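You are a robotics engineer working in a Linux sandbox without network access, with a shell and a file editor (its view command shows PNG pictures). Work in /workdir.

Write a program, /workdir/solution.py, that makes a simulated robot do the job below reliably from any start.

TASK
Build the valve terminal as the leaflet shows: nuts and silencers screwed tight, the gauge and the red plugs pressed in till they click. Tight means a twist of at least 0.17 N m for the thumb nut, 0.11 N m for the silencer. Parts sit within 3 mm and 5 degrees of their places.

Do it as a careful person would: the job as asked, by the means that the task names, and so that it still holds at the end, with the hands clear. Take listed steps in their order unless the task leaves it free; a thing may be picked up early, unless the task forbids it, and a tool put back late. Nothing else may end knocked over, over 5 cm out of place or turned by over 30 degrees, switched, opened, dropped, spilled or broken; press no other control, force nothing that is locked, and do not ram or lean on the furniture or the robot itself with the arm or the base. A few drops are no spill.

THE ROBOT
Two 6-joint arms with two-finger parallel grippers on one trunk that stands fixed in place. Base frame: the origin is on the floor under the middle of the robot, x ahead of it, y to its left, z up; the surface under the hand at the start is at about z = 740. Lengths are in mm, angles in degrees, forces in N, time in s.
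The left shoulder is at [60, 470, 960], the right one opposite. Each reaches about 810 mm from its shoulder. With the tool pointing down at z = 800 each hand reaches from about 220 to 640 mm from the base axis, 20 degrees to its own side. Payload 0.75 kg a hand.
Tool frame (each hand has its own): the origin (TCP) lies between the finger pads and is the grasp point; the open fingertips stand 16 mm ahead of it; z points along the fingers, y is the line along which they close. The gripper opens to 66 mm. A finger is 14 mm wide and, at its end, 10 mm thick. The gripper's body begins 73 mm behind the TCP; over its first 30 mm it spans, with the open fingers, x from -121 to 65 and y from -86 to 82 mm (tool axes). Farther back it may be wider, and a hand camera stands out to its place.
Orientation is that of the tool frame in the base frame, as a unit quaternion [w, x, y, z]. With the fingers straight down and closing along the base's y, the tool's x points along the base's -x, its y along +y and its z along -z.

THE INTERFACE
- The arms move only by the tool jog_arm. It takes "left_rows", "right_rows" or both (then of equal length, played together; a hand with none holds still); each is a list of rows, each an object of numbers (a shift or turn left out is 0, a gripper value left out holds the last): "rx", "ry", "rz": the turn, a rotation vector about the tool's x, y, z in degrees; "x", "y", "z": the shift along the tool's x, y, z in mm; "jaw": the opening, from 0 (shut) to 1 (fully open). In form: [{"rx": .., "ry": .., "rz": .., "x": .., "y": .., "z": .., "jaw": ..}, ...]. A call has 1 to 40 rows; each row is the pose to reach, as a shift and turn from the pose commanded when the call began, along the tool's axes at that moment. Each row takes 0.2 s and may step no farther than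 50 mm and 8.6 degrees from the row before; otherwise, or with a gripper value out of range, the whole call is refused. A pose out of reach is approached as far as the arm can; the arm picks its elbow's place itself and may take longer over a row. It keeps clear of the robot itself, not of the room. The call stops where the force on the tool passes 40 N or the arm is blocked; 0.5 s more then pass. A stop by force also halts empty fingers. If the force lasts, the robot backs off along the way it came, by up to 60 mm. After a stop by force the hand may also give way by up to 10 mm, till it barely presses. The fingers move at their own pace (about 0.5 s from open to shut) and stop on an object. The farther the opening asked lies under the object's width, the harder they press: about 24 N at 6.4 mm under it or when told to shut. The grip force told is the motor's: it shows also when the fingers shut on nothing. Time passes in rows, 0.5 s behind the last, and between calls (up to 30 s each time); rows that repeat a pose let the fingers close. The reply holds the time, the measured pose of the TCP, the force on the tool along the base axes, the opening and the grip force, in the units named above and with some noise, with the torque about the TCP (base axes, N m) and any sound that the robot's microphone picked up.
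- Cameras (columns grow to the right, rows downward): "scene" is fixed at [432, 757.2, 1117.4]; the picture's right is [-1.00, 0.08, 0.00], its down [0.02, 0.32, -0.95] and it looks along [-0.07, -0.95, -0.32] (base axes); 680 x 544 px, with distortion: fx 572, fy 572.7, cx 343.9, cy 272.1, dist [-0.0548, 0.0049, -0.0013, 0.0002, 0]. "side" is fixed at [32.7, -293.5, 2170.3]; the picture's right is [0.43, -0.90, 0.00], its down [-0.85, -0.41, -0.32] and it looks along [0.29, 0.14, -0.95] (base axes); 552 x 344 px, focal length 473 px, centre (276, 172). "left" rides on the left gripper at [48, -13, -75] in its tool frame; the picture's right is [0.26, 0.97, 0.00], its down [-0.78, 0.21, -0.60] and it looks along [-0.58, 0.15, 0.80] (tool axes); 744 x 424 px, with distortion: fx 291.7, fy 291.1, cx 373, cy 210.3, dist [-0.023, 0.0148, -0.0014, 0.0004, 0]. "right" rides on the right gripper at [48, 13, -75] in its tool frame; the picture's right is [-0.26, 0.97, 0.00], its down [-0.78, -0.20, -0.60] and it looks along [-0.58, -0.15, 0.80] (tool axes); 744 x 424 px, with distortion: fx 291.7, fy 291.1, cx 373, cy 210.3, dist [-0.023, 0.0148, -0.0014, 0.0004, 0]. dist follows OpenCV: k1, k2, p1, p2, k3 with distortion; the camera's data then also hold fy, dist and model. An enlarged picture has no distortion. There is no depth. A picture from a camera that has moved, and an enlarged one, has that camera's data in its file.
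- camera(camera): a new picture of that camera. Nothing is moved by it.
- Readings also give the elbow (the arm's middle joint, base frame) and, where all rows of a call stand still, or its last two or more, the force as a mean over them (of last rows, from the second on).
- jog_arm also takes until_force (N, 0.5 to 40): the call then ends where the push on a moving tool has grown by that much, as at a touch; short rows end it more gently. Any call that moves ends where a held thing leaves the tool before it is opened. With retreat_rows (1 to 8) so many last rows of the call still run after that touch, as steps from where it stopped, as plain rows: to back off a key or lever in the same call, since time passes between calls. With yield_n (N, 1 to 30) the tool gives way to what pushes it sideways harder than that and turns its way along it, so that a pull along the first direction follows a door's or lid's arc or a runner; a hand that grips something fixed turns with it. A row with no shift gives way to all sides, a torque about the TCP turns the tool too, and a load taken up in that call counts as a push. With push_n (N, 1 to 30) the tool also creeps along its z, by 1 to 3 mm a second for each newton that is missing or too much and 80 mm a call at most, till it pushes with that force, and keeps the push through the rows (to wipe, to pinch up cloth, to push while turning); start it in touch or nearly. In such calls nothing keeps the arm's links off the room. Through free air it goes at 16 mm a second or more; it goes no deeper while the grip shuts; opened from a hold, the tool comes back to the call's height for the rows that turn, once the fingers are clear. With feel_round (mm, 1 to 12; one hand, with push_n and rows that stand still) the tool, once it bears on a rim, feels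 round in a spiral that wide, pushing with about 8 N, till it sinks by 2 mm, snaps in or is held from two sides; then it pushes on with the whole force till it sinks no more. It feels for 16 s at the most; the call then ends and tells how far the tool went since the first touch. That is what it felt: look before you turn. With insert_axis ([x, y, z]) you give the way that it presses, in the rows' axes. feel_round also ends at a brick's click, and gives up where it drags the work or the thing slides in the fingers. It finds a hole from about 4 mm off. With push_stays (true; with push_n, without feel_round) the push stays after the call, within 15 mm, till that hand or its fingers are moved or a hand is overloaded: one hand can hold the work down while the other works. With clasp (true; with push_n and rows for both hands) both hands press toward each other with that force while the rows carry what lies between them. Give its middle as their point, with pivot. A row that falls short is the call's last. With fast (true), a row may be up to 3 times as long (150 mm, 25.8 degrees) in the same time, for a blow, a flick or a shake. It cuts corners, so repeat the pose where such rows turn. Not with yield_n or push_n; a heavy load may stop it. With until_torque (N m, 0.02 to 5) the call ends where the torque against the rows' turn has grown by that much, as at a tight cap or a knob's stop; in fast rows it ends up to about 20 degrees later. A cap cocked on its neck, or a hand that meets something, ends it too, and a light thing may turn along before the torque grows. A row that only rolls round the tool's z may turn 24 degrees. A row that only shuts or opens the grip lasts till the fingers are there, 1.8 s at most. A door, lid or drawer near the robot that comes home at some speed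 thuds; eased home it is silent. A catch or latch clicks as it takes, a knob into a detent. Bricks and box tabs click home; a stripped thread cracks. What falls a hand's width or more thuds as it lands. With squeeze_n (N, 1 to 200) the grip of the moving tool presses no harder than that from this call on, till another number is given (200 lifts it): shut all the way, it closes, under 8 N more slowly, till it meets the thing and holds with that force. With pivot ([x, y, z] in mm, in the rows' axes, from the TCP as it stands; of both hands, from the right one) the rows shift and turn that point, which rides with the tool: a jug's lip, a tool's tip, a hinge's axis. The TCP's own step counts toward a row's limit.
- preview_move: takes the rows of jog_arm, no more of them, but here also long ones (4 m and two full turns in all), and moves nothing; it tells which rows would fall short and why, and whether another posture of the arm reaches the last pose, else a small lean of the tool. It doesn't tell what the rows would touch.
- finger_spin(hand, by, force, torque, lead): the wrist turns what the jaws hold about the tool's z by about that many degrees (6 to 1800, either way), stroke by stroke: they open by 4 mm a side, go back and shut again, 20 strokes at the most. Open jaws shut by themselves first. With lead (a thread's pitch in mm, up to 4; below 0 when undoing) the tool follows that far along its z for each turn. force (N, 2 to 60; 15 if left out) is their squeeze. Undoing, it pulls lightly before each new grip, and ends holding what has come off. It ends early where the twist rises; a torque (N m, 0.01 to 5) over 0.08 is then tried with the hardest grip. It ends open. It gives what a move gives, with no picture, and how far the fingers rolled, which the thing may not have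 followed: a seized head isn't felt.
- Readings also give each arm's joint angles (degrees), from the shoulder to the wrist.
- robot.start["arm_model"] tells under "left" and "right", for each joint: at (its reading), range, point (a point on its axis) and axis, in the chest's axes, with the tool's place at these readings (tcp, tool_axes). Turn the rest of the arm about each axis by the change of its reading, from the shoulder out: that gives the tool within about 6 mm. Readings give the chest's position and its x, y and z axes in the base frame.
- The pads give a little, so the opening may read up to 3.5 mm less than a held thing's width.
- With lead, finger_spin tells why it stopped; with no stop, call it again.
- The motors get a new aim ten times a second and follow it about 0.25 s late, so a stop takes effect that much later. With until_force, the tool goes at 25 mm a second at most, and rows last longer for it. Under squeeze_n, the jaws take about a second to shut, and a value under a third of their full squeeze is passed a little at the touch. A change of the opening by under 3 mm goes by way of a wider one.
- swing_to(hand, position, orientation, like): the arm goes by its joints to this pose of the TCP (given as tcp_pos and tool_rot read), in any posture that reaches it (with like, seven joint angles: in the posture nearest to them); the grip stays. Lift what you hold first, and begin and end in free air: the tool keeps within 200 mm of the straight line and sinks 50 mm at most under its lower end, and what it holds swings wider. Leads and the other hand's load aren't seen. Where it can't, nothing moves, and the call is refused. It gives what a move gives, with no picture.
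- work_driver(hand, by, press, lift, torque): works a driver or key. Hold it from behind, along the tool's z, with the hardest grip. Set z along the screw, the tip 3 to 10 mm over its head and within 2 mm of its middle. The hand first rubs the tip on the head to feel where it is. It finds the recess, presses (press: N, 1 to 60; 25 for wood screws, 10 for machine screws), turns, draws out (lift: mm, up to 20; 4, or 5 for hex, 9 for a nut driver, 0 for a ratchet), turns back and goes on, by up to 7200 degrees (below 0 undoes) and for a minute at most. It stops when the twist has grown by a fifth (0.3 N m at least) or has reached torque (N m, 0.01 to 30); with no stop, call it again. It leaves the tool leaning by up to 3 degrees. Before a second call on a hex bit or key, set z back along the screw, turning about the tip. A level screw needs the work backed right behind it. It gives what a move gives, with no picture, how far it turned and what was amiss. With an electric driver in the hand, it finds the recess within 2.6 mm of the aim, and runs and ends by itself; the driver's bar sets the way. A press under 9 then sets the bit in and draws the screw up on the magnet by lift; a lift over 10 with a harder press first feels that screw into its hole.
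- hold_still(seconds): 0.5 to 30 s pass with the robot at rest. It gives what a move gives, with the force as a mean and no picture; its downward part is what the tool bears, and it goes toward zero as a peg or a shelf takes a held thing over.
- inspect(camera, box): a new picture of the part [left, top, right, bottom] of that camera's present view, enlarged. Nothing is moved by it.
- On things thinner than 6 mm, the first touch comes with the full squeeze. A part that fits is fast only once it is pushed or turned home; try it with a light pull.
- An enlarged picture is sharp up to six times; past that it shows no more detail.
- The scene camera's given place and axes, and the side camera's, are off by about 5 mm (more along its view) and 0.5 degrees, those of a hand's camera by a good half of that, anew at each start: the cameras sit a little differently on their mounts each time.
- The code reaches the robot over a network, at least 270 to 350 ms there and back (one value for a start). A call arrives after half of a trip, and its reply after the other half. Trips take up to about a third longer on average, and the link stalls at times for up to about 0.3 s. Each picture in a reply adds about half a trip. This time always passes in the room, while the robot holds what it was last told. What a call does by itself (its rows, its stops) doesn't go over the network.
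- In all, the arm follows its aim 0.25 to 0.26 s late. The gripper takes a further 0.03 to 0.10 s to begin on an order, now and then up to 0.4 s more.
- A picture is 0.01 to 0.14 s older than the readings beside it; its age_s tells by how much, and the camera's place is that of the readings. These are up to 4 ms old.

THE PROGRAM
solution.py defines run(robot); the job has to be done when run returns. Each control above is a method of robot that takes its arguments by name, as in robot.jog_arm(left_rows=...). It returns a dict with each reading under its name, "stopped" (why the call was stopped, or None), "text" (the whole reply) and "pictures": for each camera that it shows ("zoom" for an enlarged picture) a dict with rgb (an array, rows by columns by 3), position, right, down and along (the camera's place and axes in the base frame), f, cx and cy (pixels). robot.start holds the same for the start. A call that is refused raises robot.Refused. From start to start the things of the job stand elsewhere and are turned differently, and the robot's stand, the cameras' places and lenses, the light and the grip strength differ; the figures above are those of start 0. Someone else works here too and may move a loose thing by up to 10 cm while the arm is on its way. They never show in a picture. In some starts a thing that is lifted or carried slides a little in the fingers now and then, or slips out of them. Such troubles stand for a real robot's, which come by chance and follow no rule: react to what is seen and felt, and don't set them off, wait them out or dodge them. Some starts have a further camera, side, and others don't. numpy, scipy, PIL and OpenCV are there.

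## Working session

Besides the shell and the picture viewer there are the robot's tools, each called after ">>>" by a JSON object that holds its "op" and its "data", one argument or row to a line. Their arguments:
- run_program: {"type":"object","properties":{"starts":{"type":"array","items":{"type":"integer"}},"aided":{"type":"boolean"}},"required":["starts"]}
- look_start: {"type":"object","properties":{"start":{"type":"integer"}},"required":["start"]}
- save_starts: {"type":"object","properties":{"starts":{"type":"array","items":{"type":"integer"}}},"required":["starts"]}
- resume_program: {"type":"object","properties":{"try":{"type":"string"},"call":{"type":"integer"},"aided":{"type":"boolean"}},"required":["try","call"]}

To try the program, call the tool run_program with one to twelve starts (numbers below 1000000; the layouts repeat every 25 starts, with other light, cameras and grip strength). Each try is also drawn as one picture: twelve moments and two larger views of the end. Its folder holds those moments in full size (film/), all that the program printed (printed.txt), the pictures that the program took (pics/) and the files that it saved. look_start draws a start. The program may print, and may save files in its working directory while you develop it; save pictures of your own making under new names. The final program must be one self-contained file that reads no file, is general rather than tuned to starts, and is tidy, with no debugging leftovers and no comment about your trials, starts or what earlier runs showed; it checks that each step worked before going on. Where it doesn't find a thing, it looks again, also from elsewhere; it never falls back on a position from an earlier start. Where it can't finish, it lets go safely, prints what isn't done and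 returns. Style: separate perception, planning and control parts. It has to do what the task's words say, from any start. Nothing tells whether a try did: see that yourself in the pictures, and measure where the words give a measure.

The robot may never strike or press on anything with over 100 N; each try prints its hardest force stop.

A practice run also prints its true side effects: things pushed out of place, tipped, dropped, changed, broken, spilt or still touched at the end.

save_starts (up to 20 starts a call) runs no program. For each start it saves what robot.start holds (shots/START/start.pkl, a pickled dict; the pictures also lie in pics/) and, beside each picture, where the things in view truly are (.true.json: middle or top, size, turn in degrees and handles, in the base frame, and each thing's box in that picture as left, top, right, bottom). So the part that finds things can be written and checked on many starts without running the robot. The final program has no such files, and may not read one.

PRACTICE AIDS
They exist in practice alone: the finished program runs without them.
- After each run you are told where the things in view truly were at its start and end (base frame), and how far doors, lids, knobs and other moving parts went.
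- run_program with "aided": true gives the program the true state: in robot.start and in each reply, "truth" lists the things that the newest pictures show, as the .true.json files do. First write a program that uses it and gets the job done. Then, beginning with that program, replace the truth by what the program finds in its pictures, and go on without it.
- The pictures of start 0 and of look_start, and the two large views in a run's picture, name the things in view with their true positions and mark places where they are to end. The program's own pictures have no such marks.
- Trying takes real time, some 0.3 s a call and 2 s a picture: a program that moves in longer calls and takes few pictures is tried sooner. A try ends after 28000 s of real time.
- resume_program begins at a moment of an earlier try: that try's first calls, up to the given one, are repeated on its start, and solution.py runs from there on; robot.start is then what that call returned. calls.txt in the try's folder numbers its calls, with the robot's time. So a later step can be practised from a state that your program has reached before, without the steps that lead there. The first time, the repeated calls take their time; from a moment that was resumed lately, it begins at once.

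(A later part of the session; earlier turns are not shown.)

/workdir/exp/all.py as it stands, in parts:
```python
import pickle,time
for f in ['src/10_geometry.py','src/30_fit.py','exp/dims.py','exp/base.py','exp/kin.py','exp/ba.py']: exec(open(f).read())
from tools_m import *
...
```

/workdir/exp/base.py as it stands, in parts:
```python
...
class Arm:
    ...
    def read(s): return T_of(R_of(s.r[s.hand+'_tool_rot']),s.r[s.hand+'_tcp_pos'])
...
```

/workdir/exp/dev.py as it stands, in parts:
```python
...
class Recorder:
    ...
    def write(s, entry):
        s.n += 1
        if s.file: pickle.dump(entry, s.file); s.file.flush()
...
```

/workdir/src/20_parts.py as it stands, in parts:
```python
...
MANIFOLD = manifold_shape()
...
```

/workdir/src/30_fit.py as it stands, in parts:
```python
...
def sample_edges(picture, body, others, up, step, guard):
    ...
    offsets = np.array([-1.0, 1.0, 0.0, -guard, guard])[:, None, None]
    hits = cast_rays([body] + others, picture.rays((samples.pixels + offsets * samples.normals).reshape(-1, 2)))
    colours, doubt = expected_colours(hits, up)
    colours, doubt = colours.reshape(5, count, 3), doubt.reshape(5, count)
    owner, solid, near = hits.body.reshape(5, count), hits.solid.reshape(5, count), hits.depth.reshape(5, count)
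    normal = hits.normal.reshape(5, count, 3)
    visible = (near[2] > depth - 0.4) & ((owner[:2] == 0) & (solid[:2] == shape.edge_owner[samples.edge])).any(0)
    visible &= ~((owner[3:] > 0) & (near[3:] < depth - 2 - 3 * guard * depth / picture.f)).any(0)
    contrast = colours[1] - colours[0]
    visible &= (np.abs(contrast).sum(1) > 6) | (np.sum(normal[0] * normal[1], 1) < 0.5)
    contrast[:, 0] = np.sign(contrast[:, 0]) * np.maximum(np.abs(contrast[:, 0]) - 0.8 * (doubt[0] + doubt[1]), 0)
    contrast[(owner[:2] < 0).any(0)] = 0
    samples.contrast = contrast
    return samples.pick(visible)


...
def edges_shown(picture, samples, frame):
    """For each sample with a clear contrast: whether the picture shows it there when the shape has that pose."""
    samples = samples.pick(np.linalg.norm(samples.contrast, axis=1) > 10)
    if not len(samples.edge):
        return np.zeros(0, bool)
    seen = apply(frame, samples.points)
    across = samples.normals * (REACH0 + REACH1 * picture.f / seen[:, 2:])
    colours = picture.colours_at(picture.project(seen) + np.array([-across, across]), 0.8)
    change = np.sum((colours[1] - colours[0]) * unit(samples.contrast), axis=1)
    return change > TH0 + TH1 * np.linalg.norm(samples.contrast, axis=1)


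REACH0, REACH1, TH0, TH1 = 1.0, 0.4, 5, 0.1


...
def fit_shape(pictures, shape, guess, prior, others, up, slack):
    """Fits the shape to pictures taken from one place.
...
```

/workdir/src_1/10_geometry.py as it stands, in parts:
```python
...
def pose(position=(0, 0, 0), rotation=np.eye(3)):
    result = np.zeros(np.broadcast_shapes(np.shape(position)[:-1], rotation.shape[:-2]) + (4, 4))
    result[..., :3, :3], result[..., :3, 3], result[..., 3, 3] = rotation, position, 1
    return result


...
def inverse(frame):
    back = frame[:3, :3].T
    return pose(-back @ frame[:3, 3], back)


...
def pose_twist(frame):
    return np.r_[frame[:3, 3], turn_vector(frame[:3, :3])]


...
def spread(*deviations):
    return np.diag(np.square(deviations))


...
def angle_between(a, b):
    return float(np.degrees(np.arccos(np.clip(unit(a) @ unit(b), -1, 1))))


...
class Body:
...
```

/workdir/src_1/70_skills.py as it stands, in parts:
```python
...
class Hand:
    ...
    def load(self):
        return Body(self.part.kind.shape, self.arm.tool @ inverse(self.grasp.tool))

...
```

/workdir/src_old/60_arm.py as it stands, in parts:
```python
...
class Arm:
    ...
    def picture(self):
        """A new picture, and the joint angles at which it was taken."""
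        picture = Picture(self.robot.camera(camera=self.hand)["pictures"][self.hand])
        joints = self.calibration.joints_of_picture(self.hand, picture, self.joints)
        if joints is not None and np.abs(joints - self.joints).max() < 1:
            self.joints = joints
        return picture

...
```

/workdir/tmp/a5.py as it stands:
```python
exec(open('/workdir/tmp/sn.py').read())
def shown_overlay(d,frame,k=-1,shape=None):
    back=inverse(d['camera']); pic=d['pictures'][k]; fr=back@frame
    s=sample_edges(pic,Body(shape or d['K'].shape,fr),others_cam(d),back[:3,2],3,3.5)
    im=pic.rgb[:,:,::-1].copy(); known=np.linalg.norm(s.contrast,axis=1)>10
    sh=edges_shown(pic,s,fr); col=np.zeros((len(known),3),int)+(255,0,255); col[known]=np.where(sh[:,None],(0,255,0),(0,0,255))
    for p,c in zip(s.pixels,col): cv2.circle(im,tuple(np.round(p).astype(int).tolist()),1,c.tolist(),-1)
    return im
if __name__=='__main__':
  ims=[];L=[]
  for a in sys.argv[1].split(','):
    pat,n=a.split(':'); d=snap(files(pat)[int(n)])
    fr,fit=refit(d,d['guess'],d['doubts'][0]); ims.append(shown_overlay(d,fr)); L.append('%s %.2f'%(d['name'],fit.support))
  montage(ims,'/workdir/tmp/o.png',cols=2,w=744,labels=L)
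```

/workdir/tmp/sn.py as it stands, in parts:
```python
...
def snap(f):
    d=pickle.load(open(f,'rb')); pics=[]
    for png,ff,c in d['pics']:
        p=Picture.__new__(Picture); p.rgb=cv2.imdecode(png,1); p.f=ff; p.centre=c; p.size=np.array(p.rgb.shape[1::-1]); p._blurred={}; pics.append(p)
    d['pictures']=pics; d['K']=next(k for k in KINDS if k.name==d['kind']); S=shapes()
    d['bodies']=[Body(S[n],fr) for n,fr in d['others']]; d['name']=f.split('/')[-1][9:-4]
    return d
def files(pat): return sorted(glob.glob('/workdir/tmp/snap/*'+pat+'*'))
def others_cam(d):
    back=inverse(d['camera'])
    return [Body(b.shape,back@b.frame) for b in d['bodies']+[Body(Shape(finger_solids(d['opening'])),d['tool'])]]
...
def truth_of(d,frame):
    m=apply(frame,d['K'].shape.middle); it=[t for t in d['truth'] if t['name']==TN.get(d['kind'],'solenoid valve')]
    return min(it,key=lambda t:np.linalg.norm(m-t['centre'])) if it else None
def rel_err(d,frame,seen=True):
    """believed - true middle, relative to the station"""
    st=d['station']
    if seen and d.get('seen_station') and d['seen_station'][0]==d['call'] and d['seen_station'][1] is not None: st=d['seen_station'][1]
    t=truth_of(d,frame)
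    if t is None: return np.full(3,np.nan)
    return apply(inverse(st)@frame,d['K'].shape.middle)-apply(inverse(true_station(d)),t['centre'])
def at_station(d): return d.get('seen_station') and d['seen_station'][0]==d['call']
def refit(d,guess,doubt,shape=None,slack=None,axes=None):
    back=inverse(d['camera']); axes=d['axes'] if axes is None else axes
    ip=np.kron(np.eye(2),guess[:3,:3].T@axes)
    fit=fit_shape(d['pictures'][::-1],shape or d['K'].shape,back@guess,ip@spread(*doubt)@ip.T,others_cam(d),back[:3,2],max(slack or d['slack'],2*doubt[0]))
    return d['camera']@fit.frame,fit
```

View /workdir/tmp/o.png

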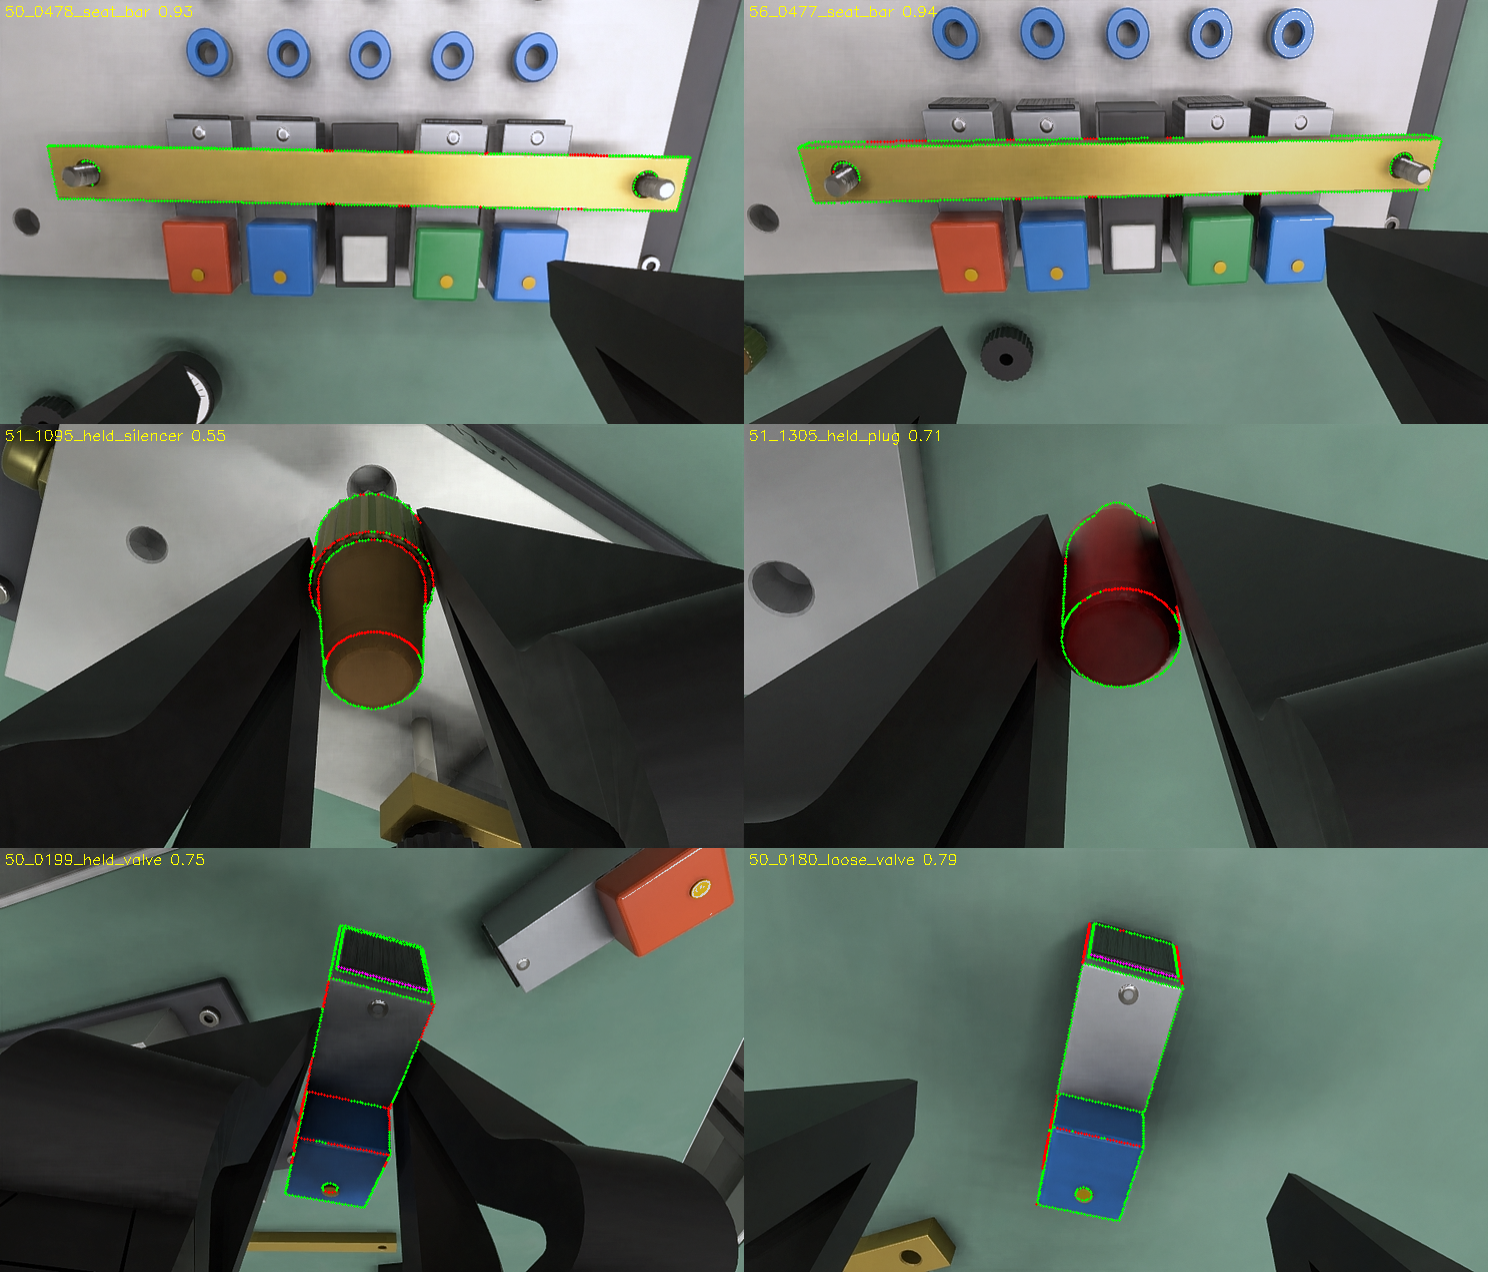

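```bash
cd /workdir && cat > tmp/sup_b.py <<'E'
import pickle,numpy as np,sys
np.set_printoptions(precision=1,suppress=True,linewidth=220)
R=pickle.load(open('/workdir/tmp/sup0.pkl','rb'))+pickle.load(open('/workdir/tmp/sup1.pkl','rb'))
for r in sorted(R,key=lambda r:(r['tag'],r['kind'],r['name'])):
    a,b=r['true']
    if b['support']>a['support']+0.04 and a['support']<0.7 and b['support']>0.3 or (r['tag']!='held' and 0.3<max(a['support'],b['support'])<0.66):
        print(r['name'],'%.2f %.2f'%(a['support'],b['support']),a['err'],b['err'],b['off'], [round(x['support'],2) for x in r.get('rest',[])])
E
./py tmp/sup_b.py
```

```text
52_0515_held_bar 0.59 0.67 [-1.8 -0.3  3.2] [ 0.3 -0.3 -0. ] [-0.2  4.5 -0.2 -0.1  0.9 -0. ] []
54_0976_held_gauge 0.55 0.85 [-0.6  3.6 -4. ] [ 0.2  0.9 -0.2] [ 0.9 -4.1  5.8 -7.1 -1.3  0.9] []
56_0139_held_valve 0.23 0.63 [-0.4  0.5  7.6] [ 0.2  0.3 -0.7] [ 0.5  1.2 -8.6  1.9 -1.3 -0.1] []
51_1231_held_plug 0.60 0.65 [ 0.9 -0.3 -0.8] [-1.9 -0.2  4.4] [-1.4  0.5  5.   0.4 -6.   1.5] []
51_1352_held_plug 0.69 0.78 [ 0.6 -0.2  0.7] [-2.6  1.4  7.8] [-0.8  1.   6.7 -3.1 -9.6  0.3] []
51_1356_held_plug 0.65 0.79 [0.6 0.2 0. ] [ 1.8  0.4 -2.4] [ 1.  -0.5 -3.   0.3  2.  -0.6] []
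54_1081_held_plug 0.68 0.72 [ 1.6 -0.4 -1.8] [-1.3  1.2  3.4] [-2.2  0.8  5.5 -0.4 -4.  -2.3] []
54_1085_held_plug 0.68 0.74 [-1.5  1.3  4.5] [-2.8  1.8  7.4] [-0.1  0.2  2.8 -1.3 -4.3 -3. ] []
54_1129_held_plug 0.60 0.69 [-0.4  1.   2. ] [-1.8  1.9  4.9] [-0.2  0.6  2.5 -2.8 -5.8 -0.2] []
54_1239_held_plug 0.59 0.70 [ 0.6 -0.7  0.3] [-3.1  2.4  8.3] [-2.2  2.3  8.2 -3.4 -7.3  0.5] []
54_1292_held_plug 0.67 0.72 [-0.2  0.2  0.2] [ 0.3  0.3 -1. ] [-2.3  0.5  0.4  0.6  5.   0.2] []
54_1295_held_plug 0.69 0.76 [0.2 0.4 0.6] [ 0.6 -0.3 -1.1] [-2.6  0.6  0.5  1.6  5.4  0. ] []
56_1144_held_plug 0.63 0.71 [-0.6 -0.6  1.5] [-2.3  0.1  5.2] [-0.1  0.3  3.3 -0.9 -6.4 -0.6] []
56_1147_held_plug 0.59 0.70 [ 0.4 -0.3  0.5] [-1.  -0.2  3.5] [-0.3  0.4  2.8 -0.  -3.8 -1.1] []
56_1300_held_plug 0.64 0.75 [0.4 0.  0. ] [-2.6  2.   7.2] [-1.8  1.   7.2 -3.9 -7.2 -1.5] []
56_1345_held_plug 0.64 0.72 [ 0.5 -0.6  0.3] [-1.9  1.1  6. ] [-0.7  0.7  5.8 -3.1 -6.5 -1.1] []
60_1249_held_plug 0.56 0.62 [ 1.8 -0.7 -0.8] [ 3.2 -0.9 -3. ] [ 1.3 -0.7 -2.3  0.1  1.8 -0.5] []
60_1296_held_plug 0.55 0.70 [-0.5  0.3  1.2] [-1.3  0.9  3.2] [ 1.2  0.3  1.7 -1.3 -6.6 -0.1] []
60_1342_held_plug 0.54 0.68 [-0.3  0.   1.4] [-1.4  0.8  4. ] [ 0.6  0.4  2.2 -1.8 -7.1 -1.1] []
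60_1392_held_plug 0.49 0.58 [-1.5  0.6 -1.6] [-3.1  2.  -5.3] [ 0.3 -1.1 -3.6 -0.4  5.2 -0.1] []
63_0821_held_nut 0.50 0.61 [ 0.7 -0.2  0.2] [ 2.2 -0.4 -3.4] [  2.1  -0.4  -3.4  -7.7 -20.6  -2.4] []
56_0103_loose_valve 0.65 0.65 [ 1.   0.2 -0.5] [ 1.3  0.5 -0.1] [-0.8 -0.  -0.1  1.  -1.2  1.8] [np.float64(0.25), np.float64(0.15), np.float64(0.07), np.float64(0.24), np.float64(0.09)]
54_0205_loose_valve 0.65 0.71 [ 0.5 -0.   0.7] [1.4 0.1 0.1] [ 0.4 -0.8  0.4 -1.8 -1.4 -1.1] [np.float64(0.31), np.float64(0.23), np.float64(0.41), np.float64(0.31), np.float64(0.48)]
60_0351_loose_valve 0.66 0.72 [-1.9 -2.9 -0.3] [-2.  -2.5 -0.4] [ 2.8  3.7 -1.9 -0.3 -1.6  0.7] [np.float64(0.3), np.float64(0.15), np.float64(0.3), np.float64(0.13), np.float64(0.12)]
54_1256_loose_plug 0.44 0.76 [-10.7  -6.2  15.5] [-6.  -3.7 14.2] [15.7 -8.7 -1.5 -5.9 -5.5  4.3] []
54_1309_loose_plug 0.69 0.83 [ 2.6 -1.   2. ] [ 1.7 -0.5  2. ] [ 2.9  0.9  2.4 -1.3 -7.4 -0.3] [np.float64(0.67), np.float64(0.63)]
51_0924_loose_silencer 0.62 0.63 [ 0.4 -0.2  0.3] [ 0.4 -0.2  0.3] [-0.4  0.3 -0.5 -0.2 -0.3 -1.4] [np.float64(0.17)]
54_0703_loose_silencer 0.63 0.73 [-0.   0.2  0.5] [0.3 0.3 0.3] [ 0.5 -0.1 -0.5 -1.7  3.   1. ] [np.float64(0.11)]
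54_0846_loose_silencer 0.61 0.69 [0.  0.3 0.6] [0.2 0.3 0.1] [ 0.4 -1.7 -0.5 -2.2  4.3  2.7] [np.float64(0.19)]
56_0919_loose_silencer 0.69 0.73 [-1.2  0.3  1.5] [-2.8  0.1  1.5] [-3.1 -0.9  1.3 -0.6  6.4  8.8] [np.float64(0.46)]
60_0921_loose_silencer 0.61 0.59 [1.7 0.6 1.6] [1.8 0.6 1. ] [ 1.7 -0.1 -0.7 -0.2  0.3 -7.4] [np.float64(0.16)]
60_1067_loose_silencer 0.67 0.72 [1.  0.7 2.6] [0.2 0.5 2.3] [-3.  -2.2  0.4 -2.1  6.2  0. ] [np.float64(0.21)]
66_1043_loose_silencer 0.54 0.64 [1.  0.1 1.2] [ 1.7  0.7 -0.6] [ 2.5 -1.3 -2.4 -2.6 -2.8  0.4] [np.float64(0.12)]
61_0531_loose_nut 0.55 0.56 [ 0.7 -2.3  1.1] [ 0.7 -2.5  1.1] [-0.6 -2.1  1.1 -1.1  0.1  0.8] [np.float64(0.5), np.float64(0.57)]
61_0609_loose_nut 0.54 0.57 [-0.  -0.5 -0.1] [-0.5 -0.2  3.1] [-0.9  1.5  3.9  0.2 -4.5  1.5] [np.float64(0.19), np.float64(0.29)]
63_0839_loose_nut 0.57 0.70 [ 1.3 -1.5 -3.2] [ 1.2 -2.  -3.8] [  2.4   0.5  -0.7  -8.3 -13.   -0. ] [np.float64(0.47), np.float64(0.58)]
63_0872_loose_nut 0.62 0.60 [ 0.8 -1.8 -5.4] [ 0.6 -1.5 -4.7] [  1.5   2.2   2.   -8.7 -10.2   0.4] [np.float64(0.46), np.float64(0.66)]
65_0540_loose_nut 0.49 0.76 [-0.1 -2.6  0.3] [-0.4 -2.6 10.6] [ 2.4 -3.6 11.2 -6.8 -0.2 -2.7] [np.float64(0.18), np.float64(0.58)]
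65_0546_loose_nut 0.60 0.76 [ 1.  -1.5  9.6] [ 0.7 -2.5  7.8] [  1.1  -1.9  -1.  -10.6  -0.7  -1.8] [np.float64(0.27), np.float64(0.41)]
65_0581_loose_nut 0.56 0.69 [-0.7 -2.1  0.7] [-1.  -2.1 11.2] [-0.1 -1.9 11.1 -3.8  0.  -1.2] [np.float64(0.17), np.float64(0.62)]
66_0493_loose_nut 0.66 0.72 [-0.9 -1.6  1.2] [-1.8 -1.8  5.2] [-0.6 -0.5  4.1 -3.6 -9.5 -0.7] [np.float64(0.46), np.float64(0.74)]
50_0425_seat_block 0.64 0.63 [ 0.3  0.2 -0.6] [ 0.5  0.3 -0.7] [ 0.5  0.3 -0.4  0.2 -0.2  0.4] []
58_0381_seat_block 0.59 0.60 [-0.  -0.  -0.8] [-0.1 -0.2 -0.8] [-0.2 -0.3 -0.5 -0.5  0.3 -1.4] []
58_0527_seat_block 0.64 0.61 [ 0.  -0.1 -0.9] [ 0.1 -0.2 -0.9] [ 0.2 -0.4 -0.6 -0.6 -0.4 -1.4] []
58_0678_seat_block 0.62 0.66 [ 0.  -0.1 -0.8] [ 0.  -1.3 -0.5] [-0.  -2.  -0.2 -2.5  0.2  0.2] []
58_0822_seat_block 0.61 0.64 [ 0.  -0.1 -0.8] [ 0.  -1.5 -0.5] [ 0.  -2.4 -0.1 -3.2 -0.   0.1] []
60_0547_seat_block 0.67 0.73 [ 0.5  0.  -0.5] [-0.4  0.4  5.6] [ 0.4  0.8  6.   1.5 -2.8 -0.8] []
58_0509_seat_bar 0.03 0.33 [  15.1 -248.    66. ] [   5.  -247.9   60.3] [-10.7   0.   -5.7  -0.5   8.6   0.2] []
58_0660_seat_bar 0.01 0.31 [  12.8 -247.    65.6] [   2.9 -247.5   60.8] [-10.8  -0.5  -5.2  -0.6   7.5   0.1] []
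58_0804_seat_bar 0.03 0.32 [  13.  -248.    65.9] [   2.6 -248.    62.8] [-10.8   0.   -3.2   0.9   3.8   0.3] []
63_0914_seat_nut 0.26 0.37 [  -0.4 -181.    -0.8] [  -2.9 -182.1   -4.6] [-2.5 -2.4 -4.3 -2.1 -2.6 -0.5] []
63_1017_seat_nut 0.23 0.38 [  -0.7 -180.8    4.4] [  -3.  -181.9    2.4] [-2.3 -2.4 -2.7 -3.1 -4.2 -1.2] []
```

```bash
cd /workdir && ./py tmp/a5.py 65_0540:0,61_0531:0,66_0493:0,61_0609:0,63_0872:0,56_1300:0
```

```text
(no output)
```

View /workdir/tmp/o.png

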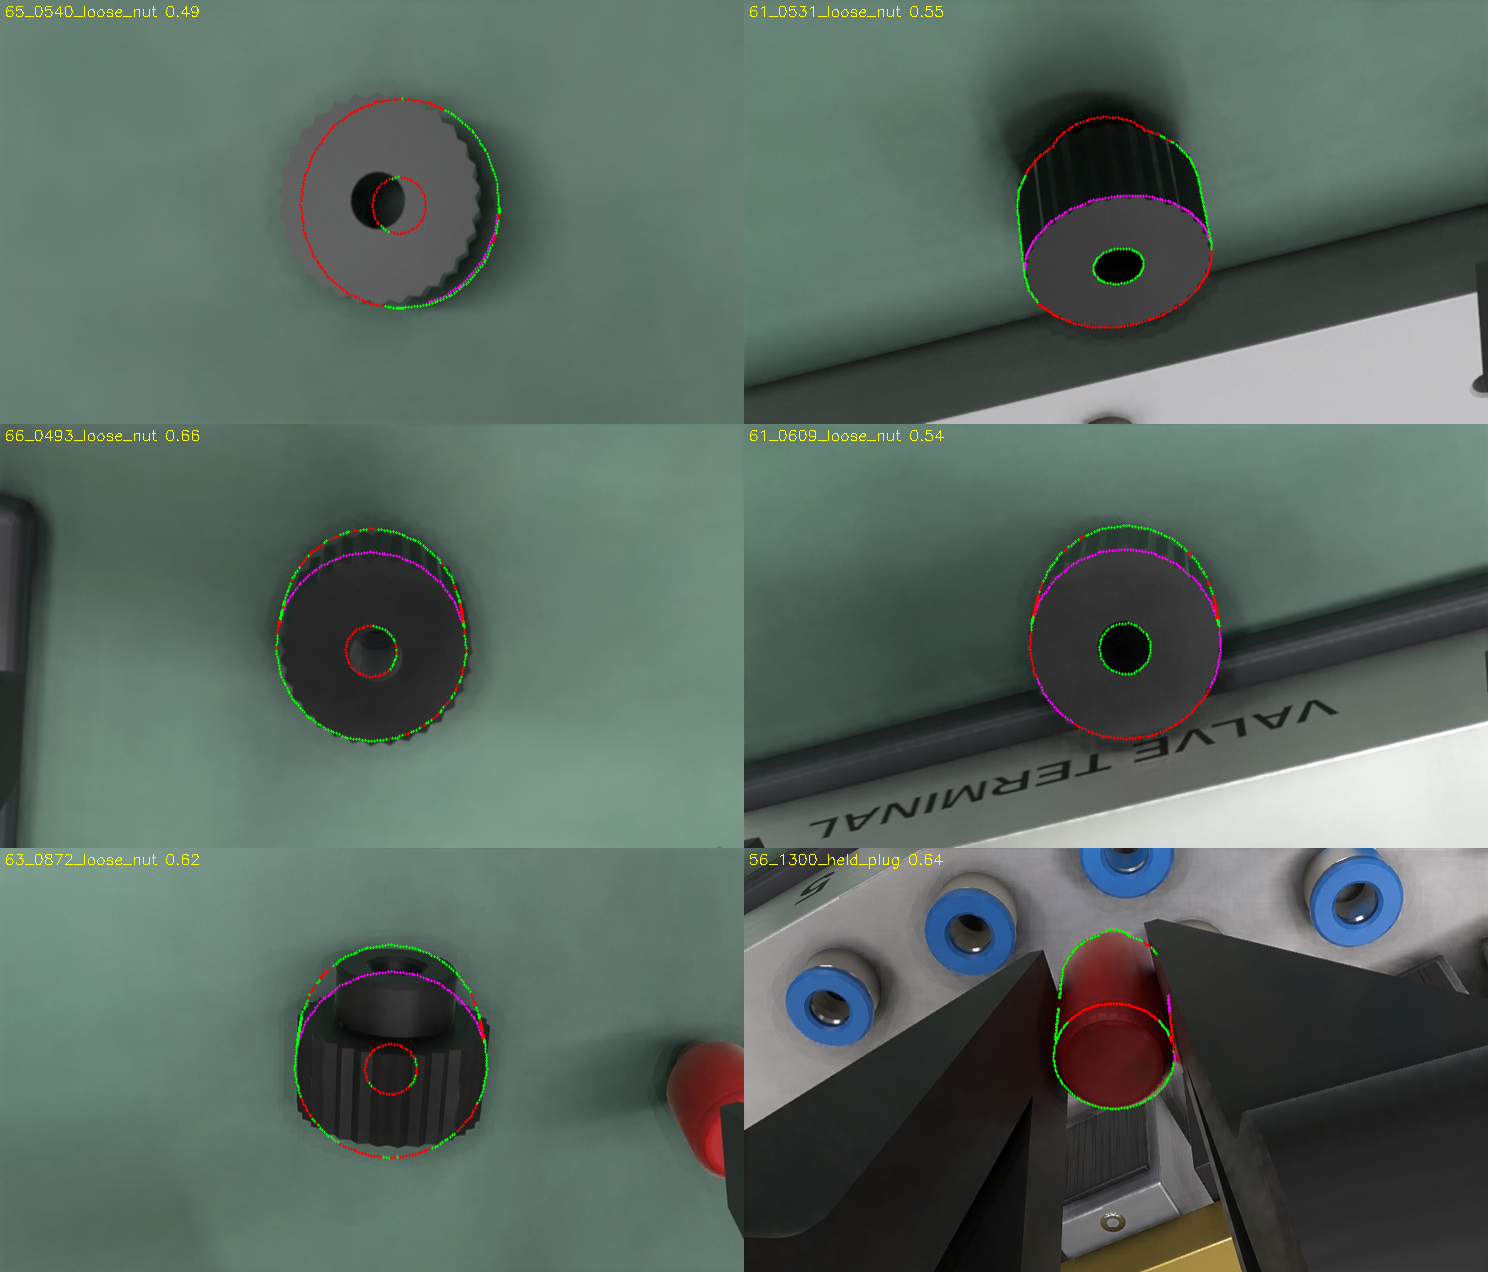

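```bash
cd /workdir && python3 - <<'E'
s=open('src/30_fit.py').read()
s=s.replace('''    contrast = colours[1] - colours[0]
    visible &= (np.abs(contrast).sum(1) > 6) | (np.sum(normal[0] * normal[1], 1) < 0.5)
    contrast[:, 0] = np.sign(contrast[:, 0]) * np.maximum(np.abs(contrast[:, 0]) - 0.8 * (doubt[0] + doubt[1]), 0)
    contrast[(owner[:2] < 0).any(0)] = 0
''','''    alike = np.all(hits.colour[:count] == hits.colour[count:2 * count], axis=1)
    visible &= ~alike | (np.sum(normal[0] * normal[1], 1) < 0.5)
    contrast = colours[1] - colours[0]
    contrast[:, 0] = np.sign(contrast[:, 0]) * np.maximum(np.abs(contrast[:, 0]) - 0.8 * (doubt[0] + doubt[1]), 0)
    contrast[alike | (owner[:2] < 0).any(0)] = 0
''')
s=s.replace("(REACH0 + REACH1 * picture.f / seen[:, 2:])","(1 + 0.4 * picture.f / seen[:, 2:])")
s=s.replace('''    return change > TH0 + TH1 * np.linalg.norm(samples.contrast, axis=1)


REACH0, REACH1, TH0, TH1 = 1.0, 0.4, 5, 0.1
''','''    return change > 4 + 0.08 * np.linalg.norm(samples.contrast, axis=1)
''')
open('src/30_fit.py','w').write(s)
E
cat > tmp/sup2.py <<'E'
exec(open('/workdir/tmp/sn.py').read())
import random
part=int(sys.argv[1]); fs=files(''); random.seed(1); random.shuffle(fs)
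by={}
for f in fs: by.setdefault(tuple(f[:-4].split('_')[-2:]),[]).append(f)
fs=[f for k,v in sorted(by.items()) for f in v[:(30 if k[1] in('nut','plug') else 12)]][part::2]
def go(d,guess,doubt):
    fr,fit=refit(d,guess,doubt)
    return dict(frame=fr,support=fit.support,n=fit.samples,err=rel_err(d,fr),off=pose_twist(inverse(guess)@fr),tilt=angle_between(fr[:3,2],Z))
R=[]
for f in fs:
    d=snap(f); g=d['guess']
    R.append(dict(name=d['name'],tag=d['tag'],kind=d['kind'],at=bool(at_station(d)),true=[go(d,g,db) for db in d['doubts']]))
pickle.dump(R,open('/workdir/tmp/sup2_%d.pkl'%part,'wb'))
E
time (./py tmp/sup2.py 0 & ./py tmp/sup2.py 1; wait)
cat > tmp/sup_c.py <<'E'
import pickle,numpy as np,sys
np.set_printoptions(precision=2,suppress=True,linewidth=220)
R=pickle.load(open('/workdir/tmp/sup2_0.pkl','rb'))+pickle.load(open('/workdir/tmp/sup2_1.pkl','rb'))
G={}
for r in R: G.setdefault((r['tag'],r['kind'].split()[-1]),[]).append(r)
for k,v in sorted(G.items()):
    t=np.sort([r['true'][0]['support'] for r in v]); g=np.sort([r['true'][1]['support']-r['true'][0]['support'] for r in v])
    e=np.array([r['true'][0]['err'] for r in v if r['at'] and r['true'][0]['support']>.45] or [[0,0,0]])
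    print(k,t[:5],'med %.2f'%np.median(t),'gain',g[-3:],'n',min(r['true'][0]['n'] for r in v),'err',np.nanmedian(e,0),np.nanmedian(np.abs(e-np.nanmedian(e,0)),0)*1.48)
E
./py tmp/sup_c.py
```

```text
('held', 'bar') [0.87 0.89 0.9  0.92 0.93] med 0.93 gain [0.04 0.05 0.06] n 136 err [ 0.27 -2.64 -0.73] [0.33 1.54 0.71]
('held', 'block') [0.77 0.81 0.86 0.87 0.88] med 0.90 gain [0.01 0.01 0.02] n 433 err [ 0.69 -0.1  -0.13] [0.06 0.34 0.01]
('held', 'gauge') [0.57 0.82 0.83 0.85 0.85] med 0.87 gain [-0.  -0.   0.3] n 578 err [ 0.45 -0.03  0.59] [0.46 0.38 0.41]
('held', 'nut') [0.53 0.63 0.81 0.81 0.83] med 0.95 gain [0.02 0.03 0.09] n 224 err [ 0.08 -0.13  1.03] [0.2  0.54 1.08]
('held', 'plug') [0.72 0.77 0.78 0.78 0.78] med 0.90 gain [0.06 0.07 0.07] n 157 err [-0.29  0.45 -0.02] [1.69 1.14 2.07]
('held', 'silencer') [0.67 0.72 0.73 0.74 0.76] med 0.79 gain [0.01 0.03 0.17] n 305 err [0.25 1.06 0.74] [0.93 0.07 0.18]
('held', 'valve') [0.73 0.73 0.74 0.79 0.8 ] med 0.83 gain [0.01 0.01 0.09] n 548 err [0.09 0.25 0.25] [0.35 0.64 0.22]
('loose', 'bar') [0.95 1.   1.   1.   1.  ] med 1.00 gain [0.   0.   0.02] n 187 err [0. 0. 0.] [0. 0. 0.]
('loose', 'block') [0.75 0.93 0.93 0.93 0.97] med 0.97 gain [0.   0.   0.03] n 438 err [0. 0. 0.] [0. 0. 0.]
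('loose', 'gauge') [0.89 0.9  0.92 0.99 0.99] med 0.99 gain [0.   0.   0.03] n 709 err [0. 0. 0.] [0. 0. 0.]
('loose', 'nut') [0.52 0.56 0.59 0.62 0.66] med 0.90 gain [0.1  0.17 0.31] n 345 err [0. 0. 0.] [0. 0. 0.]
('loose', 'plug') [0.43 1.   1.   1.   1.  ] med 1.00 gain [0.   0.   0.41] n 264 err [0. 0. 0.] [0. 0. 0.]
('loose', 'silencer') [0.74 0.74 0.74 0.77 0.79] med 0.84 gain [0.04 0.05 0.07] n 426 err [0. 0. 0.] [0. 0. 0.]
('loose', 'valve') [0.62 0.68 0.68 0.7  0.7 ] med 0.78 gain [0.03 0.08 0.1 ] n 652 err [0. 0. 0.] [0. 0. 0.]
('seat', 'bar') [0.03 0.04 0.04 0.06 0.06] med 0.09 gain [0.36 0.45 0.51] n 322 err [ 0.21  0.04 -0.13] [0.38 0.93 0.1 ]
('seat', 'block') [0.58 0.59 0.7  0.71 0.73] med 0.73 gain [0.   0.04 0.06] n 405 err [ 0.58 -0.05 -0.79] [0.19 0.18 0.15]
('seat', 'gauge') [1. 1. 1. 1. 1.] med 1.00 gain [0. 0. 0.] n 578 err [-0.   -0.02 -0.3 ] [0.07 0.04 0.24]
('seat', 'nut') [0.06 0.14 0.25 0.27 0.29] med 0.95 gain [0.09 0.11 0.14] n 311 err [0.03 0.12 1.89] [0.14 0.1  0.95]
('seat', 'plug') [1. 1. 1. 1. 1.] med 1.00 gain [0. 0. 0.] n 137 err [-0.28 -0.07  2.77] [0.06 0.18 0.54]
('seat', 'silencer') [0.92 0.93 0.93 0.94 0.95] med 0.97 gain [0.   0.01 0.02] n 605 err [-0.13 -0.05  0.92] [0.09 0.21 0.99]
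('seat', 'valve') [0.7  0.77 0.78 0.79 0.8 ] med 0.85 gain [0.04 0.05 0.12] n 357 err [ 0.14  0.06 -1.6 ] [0.13 0.22 0.33]
real	4m53.300s
user	9m21.523s
sys	0m4.119s
```

```bash
cd /workdir && cat > tmp/sup3.py <<'E'
exec(open('/workdir/tmp/sn.py').read())
import random
part=int(sys.argv[1]); fs=files('held')+files('seat'); random.seed(2); random.shuffle(fs)
n=0
for f in fs[part::2]:
    d=snap(f)
    if not at_station(d) or d['frame'] is None: continue
    st=d['seen_station'][1]; was=st is not None; st=d['station'] if st is None else st
    back=inverse(d['camera']); oth=[b for b in others_cam(d) if b.shape is not MANIFOLD]+[Body(d['K'].shape,back@d['frame'])]
    out=[]
    for sh in ((0,0,0),(0,28,0),(6,5,0)):
        fit=fit_shape(d['pictures'],MANIFOLD,back@st@pose(sh),spread(1,1,1,.3,.3,.3),oth,back[:3,2],3)
        out.append('%.2f/%d (%.1f)'%(fit.support,fit.samples,np.linalg.norm((inverse(back@st)@fit.frame)[:3,3])))
    print(d['name'],was,*out); n+=1
    if n>=28: break
E
time (./py tmp/sup3.py 0 > tmp/s0.txt & ./py tmp/sup3.py 1 > tmp/s1.txt; wait); cat tmp/s0.txt tmp/s1.txt | sort -k3 | head -60; grep -h "fit manifold" runs/025_*/notes.txt | awk '{print $5}' | sort -n | awk '{a[NR]=$1} END{print a[1],a[5],a[20],a[int(NR/2)],NR}'
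```

```text
51_1193_held_gauge True 0.81/386 (0.3) 0.28/303 (29.1) 0.38/450 (8.5)
56_0400_seat_valve True 0.83/844 (0.0) 0.33/781 (28.3) 0.31/817 (3.6)
58_0295_seat_valve True 0.84/1091 (0.0) 0.52/1061 (28.0) 0.34/1020 (3.4)
61_0268_seat_valve True 0.85/1151 (0.0) 0.51/1134 (28.0) 0.33/1066 (3.5)
56_0970_held_silencer True 0.86/328 (0.5) 0.32/369 (27.5) 0.20/369 (7.1)
65_0307_seat_valve True 0.87/1146 (0.0) 0.51/1131 (28.0) 0.37/1062 (3.5)
52_0492_seat_valve True 0.87/867 (0.0) 0.37/832 (28.1) 0.32/859 (3.6)
54_0866_held_silencer True 0.88/532 (0.2) 0.41/545 (28.3) 0.19/500 (8.3)
51_0732_held_nut True 0.90/212 (0.1) 0.69/134 (27.7) 0.72/165 (3.6)
61_0466_seat_valve True 0.91/827 (0.0) 0.73/730 (28.0) 0.28/836 (4.4)
50_0614_seat_nut True 0.92/652 (0.2) 0.22/961 (27.9) 0.62/692 (6.2)
65_0066_held_valve True 0.92/791 (0.0) 0.74/785 (28.0) 0.19/827 (6.6)
62_0311_held_valve True 0.93/656 (0.0) 0.77/514 (27.9) 0.93/659 (0.2)
58_0064_held_valve True 0.93/799 (0.0) 0.64/825 (28.0) 0.25/829 (5.6)
65_0329_held_block True 0.93/799 (0.0) 0.77/723 (28.0) 0.93/797 (0.2)
60_1490_held_plug True 0.94/670 (0.0) 0.77/610 (28.0) 0.12/787 (6.1)
58_0352_held_block True 0.94/813 (0.0) 0.78/681 (28.0) 0.95/813 (0.2)
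56_0064_held_valve True 0.94/845 (0.0) 0.70/864 (27.9) 0.23/855 (6.5)
62_0342_seat_valve True 0.94/952 (0.1) 0.78/873 (28.0) 0.16/979 (5.9)
60_0561_seat_valve True 0.95/683 (0.0) 0.33/641 (28.2) 0.29/809 (3.6)
61_0400_held_bar True 0.96/258 (0.0) 0.70/309 (28.0) 0.95/257 (0.4)
61_0413_held_bar True 0.96/260 (0.1) 0.69/315 (28.0) 0.95/262 (0.4)
52_0674_seat_block True 0.96/512 (0.0) 0.28/630 (28.0) 0.90/547 (0.4)
51_0691_held_nut True 0.96/522 (0.1) 0.60/645 (27.9) 0.10/576 (8.9)
51_0301_held_valve True 0.96/615 (0.1) 0.59/536 (28.1) 0.96/621 (0.8)
54_0166_held_valve True 0.97/1133 (0.0) 0.58/1035 (28.0) 0.39/1167 (5.9)
63_0469_seat_block True 0.97/529 (0.1) 0.34/666 (27.9) 0.44/685 (2.8)
60_0520_held_block True 0.97/789 (0.0) 0.85/725 (28.0) 0.97/786 (0.3)
66_0167_held_valve True 0.97/916 (0.0) 0.91/875 (28.0) 0.97/913 (0.4)
66_0189_seat_valve True 0.98/1154 (0.0) 0.53/1121 (28.0) 0.99/1166 (0.1)
56_1085_seat_gauge True 0.98/623 (0.3) 0.38/531 (27.9) 0.98/628 (0.2)
51_0553_seat_valve True 0.98/740 (0.2) 0.18/881 (27.9) 0.84/762 (1.8)
54_0372_seat_valve True 0.98/765 (0.2) 0.19/906 (27.6) 0.31/898 (6.2)
51_0409_seat_valve True 0.98/766 (0.1) 0.19/903 (27.9) 0.85/786 (1.8)
61_0289_held_block True 0.98/788 (0.0) 0.88/679 (28.0) 0.98/789 (0.7)
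51_1385_seat_plug True 0.98/830 (0.1) 0.84/865 (28.0) 0.93/820 (1.1)
66_1304_seat_plug True 0.99/1038 (0.3) 0.81/1092 (28.0) 0.09/1250 (9.7)
51_0226_seat_valve True 0.99/1145 (0.0) 0.52/1113 (28.0) 0.47/1161 (5.0)
66_1295_seat_plug True 0.99/1375 (0.4) 0.88/1390 (28.0) 0.25/1134 (3.1)
66_0089_seat_valve True 0.99/1648 (0.0) 0.55/1662 (27.9) 0.48/1648 (6.0)
58_0567_held_bar True 0.99/319 (0.2) 0.95/316 (27.9) 0.12/349 (8.2)
58_0442_held_bar True 0.99/330 (0.3) 0.95/318 (27.8) 0.12/340 (8.3)
58_0592_held_bar True 0.99/339 (0.2) 0.95/312 (27.9) 0.99/341 (2.4)
51_0678_held_nut True 0.99/497 (0.1) 0.60/627 (28.0) 0.10/559 (9.1)
50_0640_seat_nut True 0.99/675 (0.6) 0.22/959 (27.9) 0.63/693 (6.2)
56_0547_seat_nut True 0.99/693 (0.3) 0.20/1065 (28.0) 0.19/792 (5.1)
61_0716_seat_nut True 0.99/710 (0.2) 0.26/1012 (27.7) 0.94/720 (1.9)
65_0741_seat_nut True 0.99/713 (0.1) 0.26/1013 (27.7) 0.70/633 (4.2)
61_0982_seat_nut True 0.99/717 (0.1) 0.26/1020 (27.8) 0.95/719 (1.5)
63_0235_held_valve True 1.00/1284 (0.1) 0.64/1147 (28.0) 1.00/1276 (0.1)
56_1233_seat_plug True 1.00/1365 (0.5) 0.90/1372 (28.0) 0.08/1366 (9.9)
65_0937_seat_nut True 1.00/499 (0.0) 0.38/670 (27.2) 1.00/495 (0.2)
50_0563_seat_nut True 1.00/503 (0.0) 0.32/636 (28.0) 1.00/503 (0.1)
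54_0748_seat_silencer True 1.00/518 (0.2) 0.51/753 (28.2) 0.28/384 (7.8)
51_0896_seat_nut True 1.00/627 (0.1) 0.18/1061 (28.0) 0.26/711 (4.0)
58_0142_held_valve True 1.00/943 (0.0) 0.82/904 (28.0) 1.00/946 (0.3)
0.69 0.72 0.77 0.92 980
real	2m6.185s
user	3m54.836s
sys	0m11.974s
```

```bash
cd /workdir && cat > tmp/a6.py <<'E'
exec(open('/workdir/tmp/sn.py').read())
# per bar pick: kinematic grasp vs fitted grasp, judged at the first line-up
for f in files('_bar'):
    d=snap(f)
    if d['tag']=='loose': n=0; done=0; continue
    if d['tag']!='held' or d['raw'] is None: continue
    n+=1
    if n==1: g0=inverse(d['tool'])@d['guess']; f0=inverse(d['tool'])@d['raw']
    if at_station(d) and done<1:
        done+=1; t=truth_of(d,d['raw'])
        kin=d['tool']@g0
        lean=np.degrees(np.arcsin(g0[2,1]*np.sign(-g0[0,1])))
        print(d['name'],d['hand'],'lean %.0f'%lean,'kin',rel_err(d,kin).round(1),'fit1',rel_err(d,d['tool']@f0).round(1),'fit',rel_err(d,d['raw']).round(1),'pitch kin %.1f fit %.1f true %s'%(np.degrees(kin[2,1]),np.degrees(d['raw'][2,1]),t['tilt']),len(d['pictures']),'g0',g0[:3,3].round(1))
E
./py tmp/a6.py
```

```text
50_0454_held_bar right lean 23 kin [ 0.8  0.3 -0.8] fit1 [ 1.   0.1 -2.1] fit [ 1.1  0.2 -2.5] pitch kin 1.9 fit 0.1 true 1 1 g0 [ 0. -0. 22.]
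51_0441_held_bar left lean 23 kin [-0.5  3.7  0.3] fit1 [ 0.7  4.2 -1.7] fit [ 0.7  4.2 -1.7] pitch kin -2.9 fit -0.4 true 3 1 g0 [-0.9  0.  20.7]
51_0601_held_bar left lean 15 kin [-0.4 -1.2 -0.9] fit1 [ 0.5 -1.2 -1.7] fit [ 0.4 -1.4 -1.4] pitch kin 1.3 fit 0.5 true 1 1 g0 [-0.   0.  23.3]
52_0563_held_bar left lean 23 kin [-0.5 -0.7  0.2] fit1 [ 0.5 -0.9 -1. ] fit [ 0.6 -1.4 -1. ] pitch kin 0.6 fit 0.4 true 1 1 g0 [ 1.7  0.  21.7]
52_0740_held_bar left lean 15 kin [-0.9 -1.5  0.2] fit1 [ 0.  -1.4 -0.4] fit [ 0.  -1.9 -0.4] pitch kin 0.5 fit 0.6 true 1 1 g0 [ 0.1  0.  21.6]
54_0430_held_bar left lean 15 kin [-0.9  0.4 -1. ] fit1 [ 0.1  0.7 -1.4] fit [ 0.1  0.4 -1.2] pitch kin 1.5 fit 0.5 true 2 1 g0 [ 0.6 -0.  21.6]
56_0448_held_bar right lean 7 kin [-0.2  1.   1.5] fit1 [0.7 1.1 0.4] fit [ 0.4  1.1 -1.3] pitch kin 0.4 fit 0.3 true 1 1 g0 [ 1.5  0.  20.2]
58_0413_held_bar left lean 23 kin [-0.6 -2.6 -0.9] fit1 [ 0.6 -2.4 -0.7] fit [ 0.6 -2.4 -0.9] pitch kin -0.2 fit -0.2 true 0 1 g0 [ 0.5  0.  22. ]
58_0567_held_bar left lean 23 kin [-1.2 -2.8 -0.1] fit1 [ 0.1 -2.4 -0.7] fit [ 0.  -2.5 -0.7] pitch kin 0.5 fit 0.4 true 1 1 g0 [ 1.5  0.  21.8]
58_0716_held_bar left lean 23 kin [-0.9 -4.6 -1.2] fit1 [ 0.4 -4.2 -0.9] fit [ 0.4 -4.1 -0.8] pitch kin -0.2 fit -0.3 true 1 1 g0 [ 1.4  0.  22.2]
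58_0861_held_bar left lean 23 kin [-0.5 -3.8 -1.1] fit1 [ 0.8 -3.7 -0.9] fit [ 0.7 -3.7 -0.9] pitch kin -0.0 fit 0.0 true 0 1 g0 [ 1.7  0.  21.7]
60_0610_held_bar right lean 8 kin [-0.7 -1.2  0.6] fit1 [-0.1 -1.3 -0.9] fit [ 0.3 -1.4 -2.2] pitch kin -1.0 fit 0.5 true 2 1 g0 [ 0.8 -0.  19.6]
61_0350_held_bar right lean -30 kin [ 0.2 -4.5  0.4] fit1 [-0.1 -2.8 -1.8] fit [-0.  -2.8 -1.8] pitch kin -1.6 fit -0.5 true 2 1 g0 [-2.5  0.  19.3]
61_0506_held_bar right lean 8 kin [ 0.2 -0.5  0.5] fit1 [ 0.1 -0.4 -0.9] fit [ 0.4 -0.4 -2. ] pitch kin -0.4 fit -0.6 true 1 1 g0 [ 2.8  0.  20.7]
62_0547_held_bar right lean 0 kin [ 0.2  1.  -0.5] fit1 [ 0.4  1.1 -1.9] fit [ 0.3  1.2 -1.7] pitch kin 0.1 fit 0.2 true 1 1 g0 [ 1.6 -0.  19.3]
63_0536_held_bar right lean 0 kin [ 0.3 -0.5 -0.4] fit1 [ 0.3 -0.4 -2.2] fit [ 0.1 -0.1 -1.8] pitch kin 1.7 fit 0.4 true 1 1 g0 [-0.1  0.  20.4]
65_0421_held_bar left lean 23 kin [ 1.   1.7 -0.3] fit1 [ 0.6  1.6 -0.5] fit [ 0.5  1.4 -0.1] pitch kin -0.0 fit -0.2 true 1 1 g0 [ 1.9  0.  21.3]
66_0422_held_bar left lean 15 kin [0.3 1.2 1.2] fit1 [ 0.9  0.7 -0.3] fit [ 0.9 -0.2 -0.3] pitch kin 0.3 fit 0.5 true 1 1 g0 [ 1.2 -0.  22.4]
```

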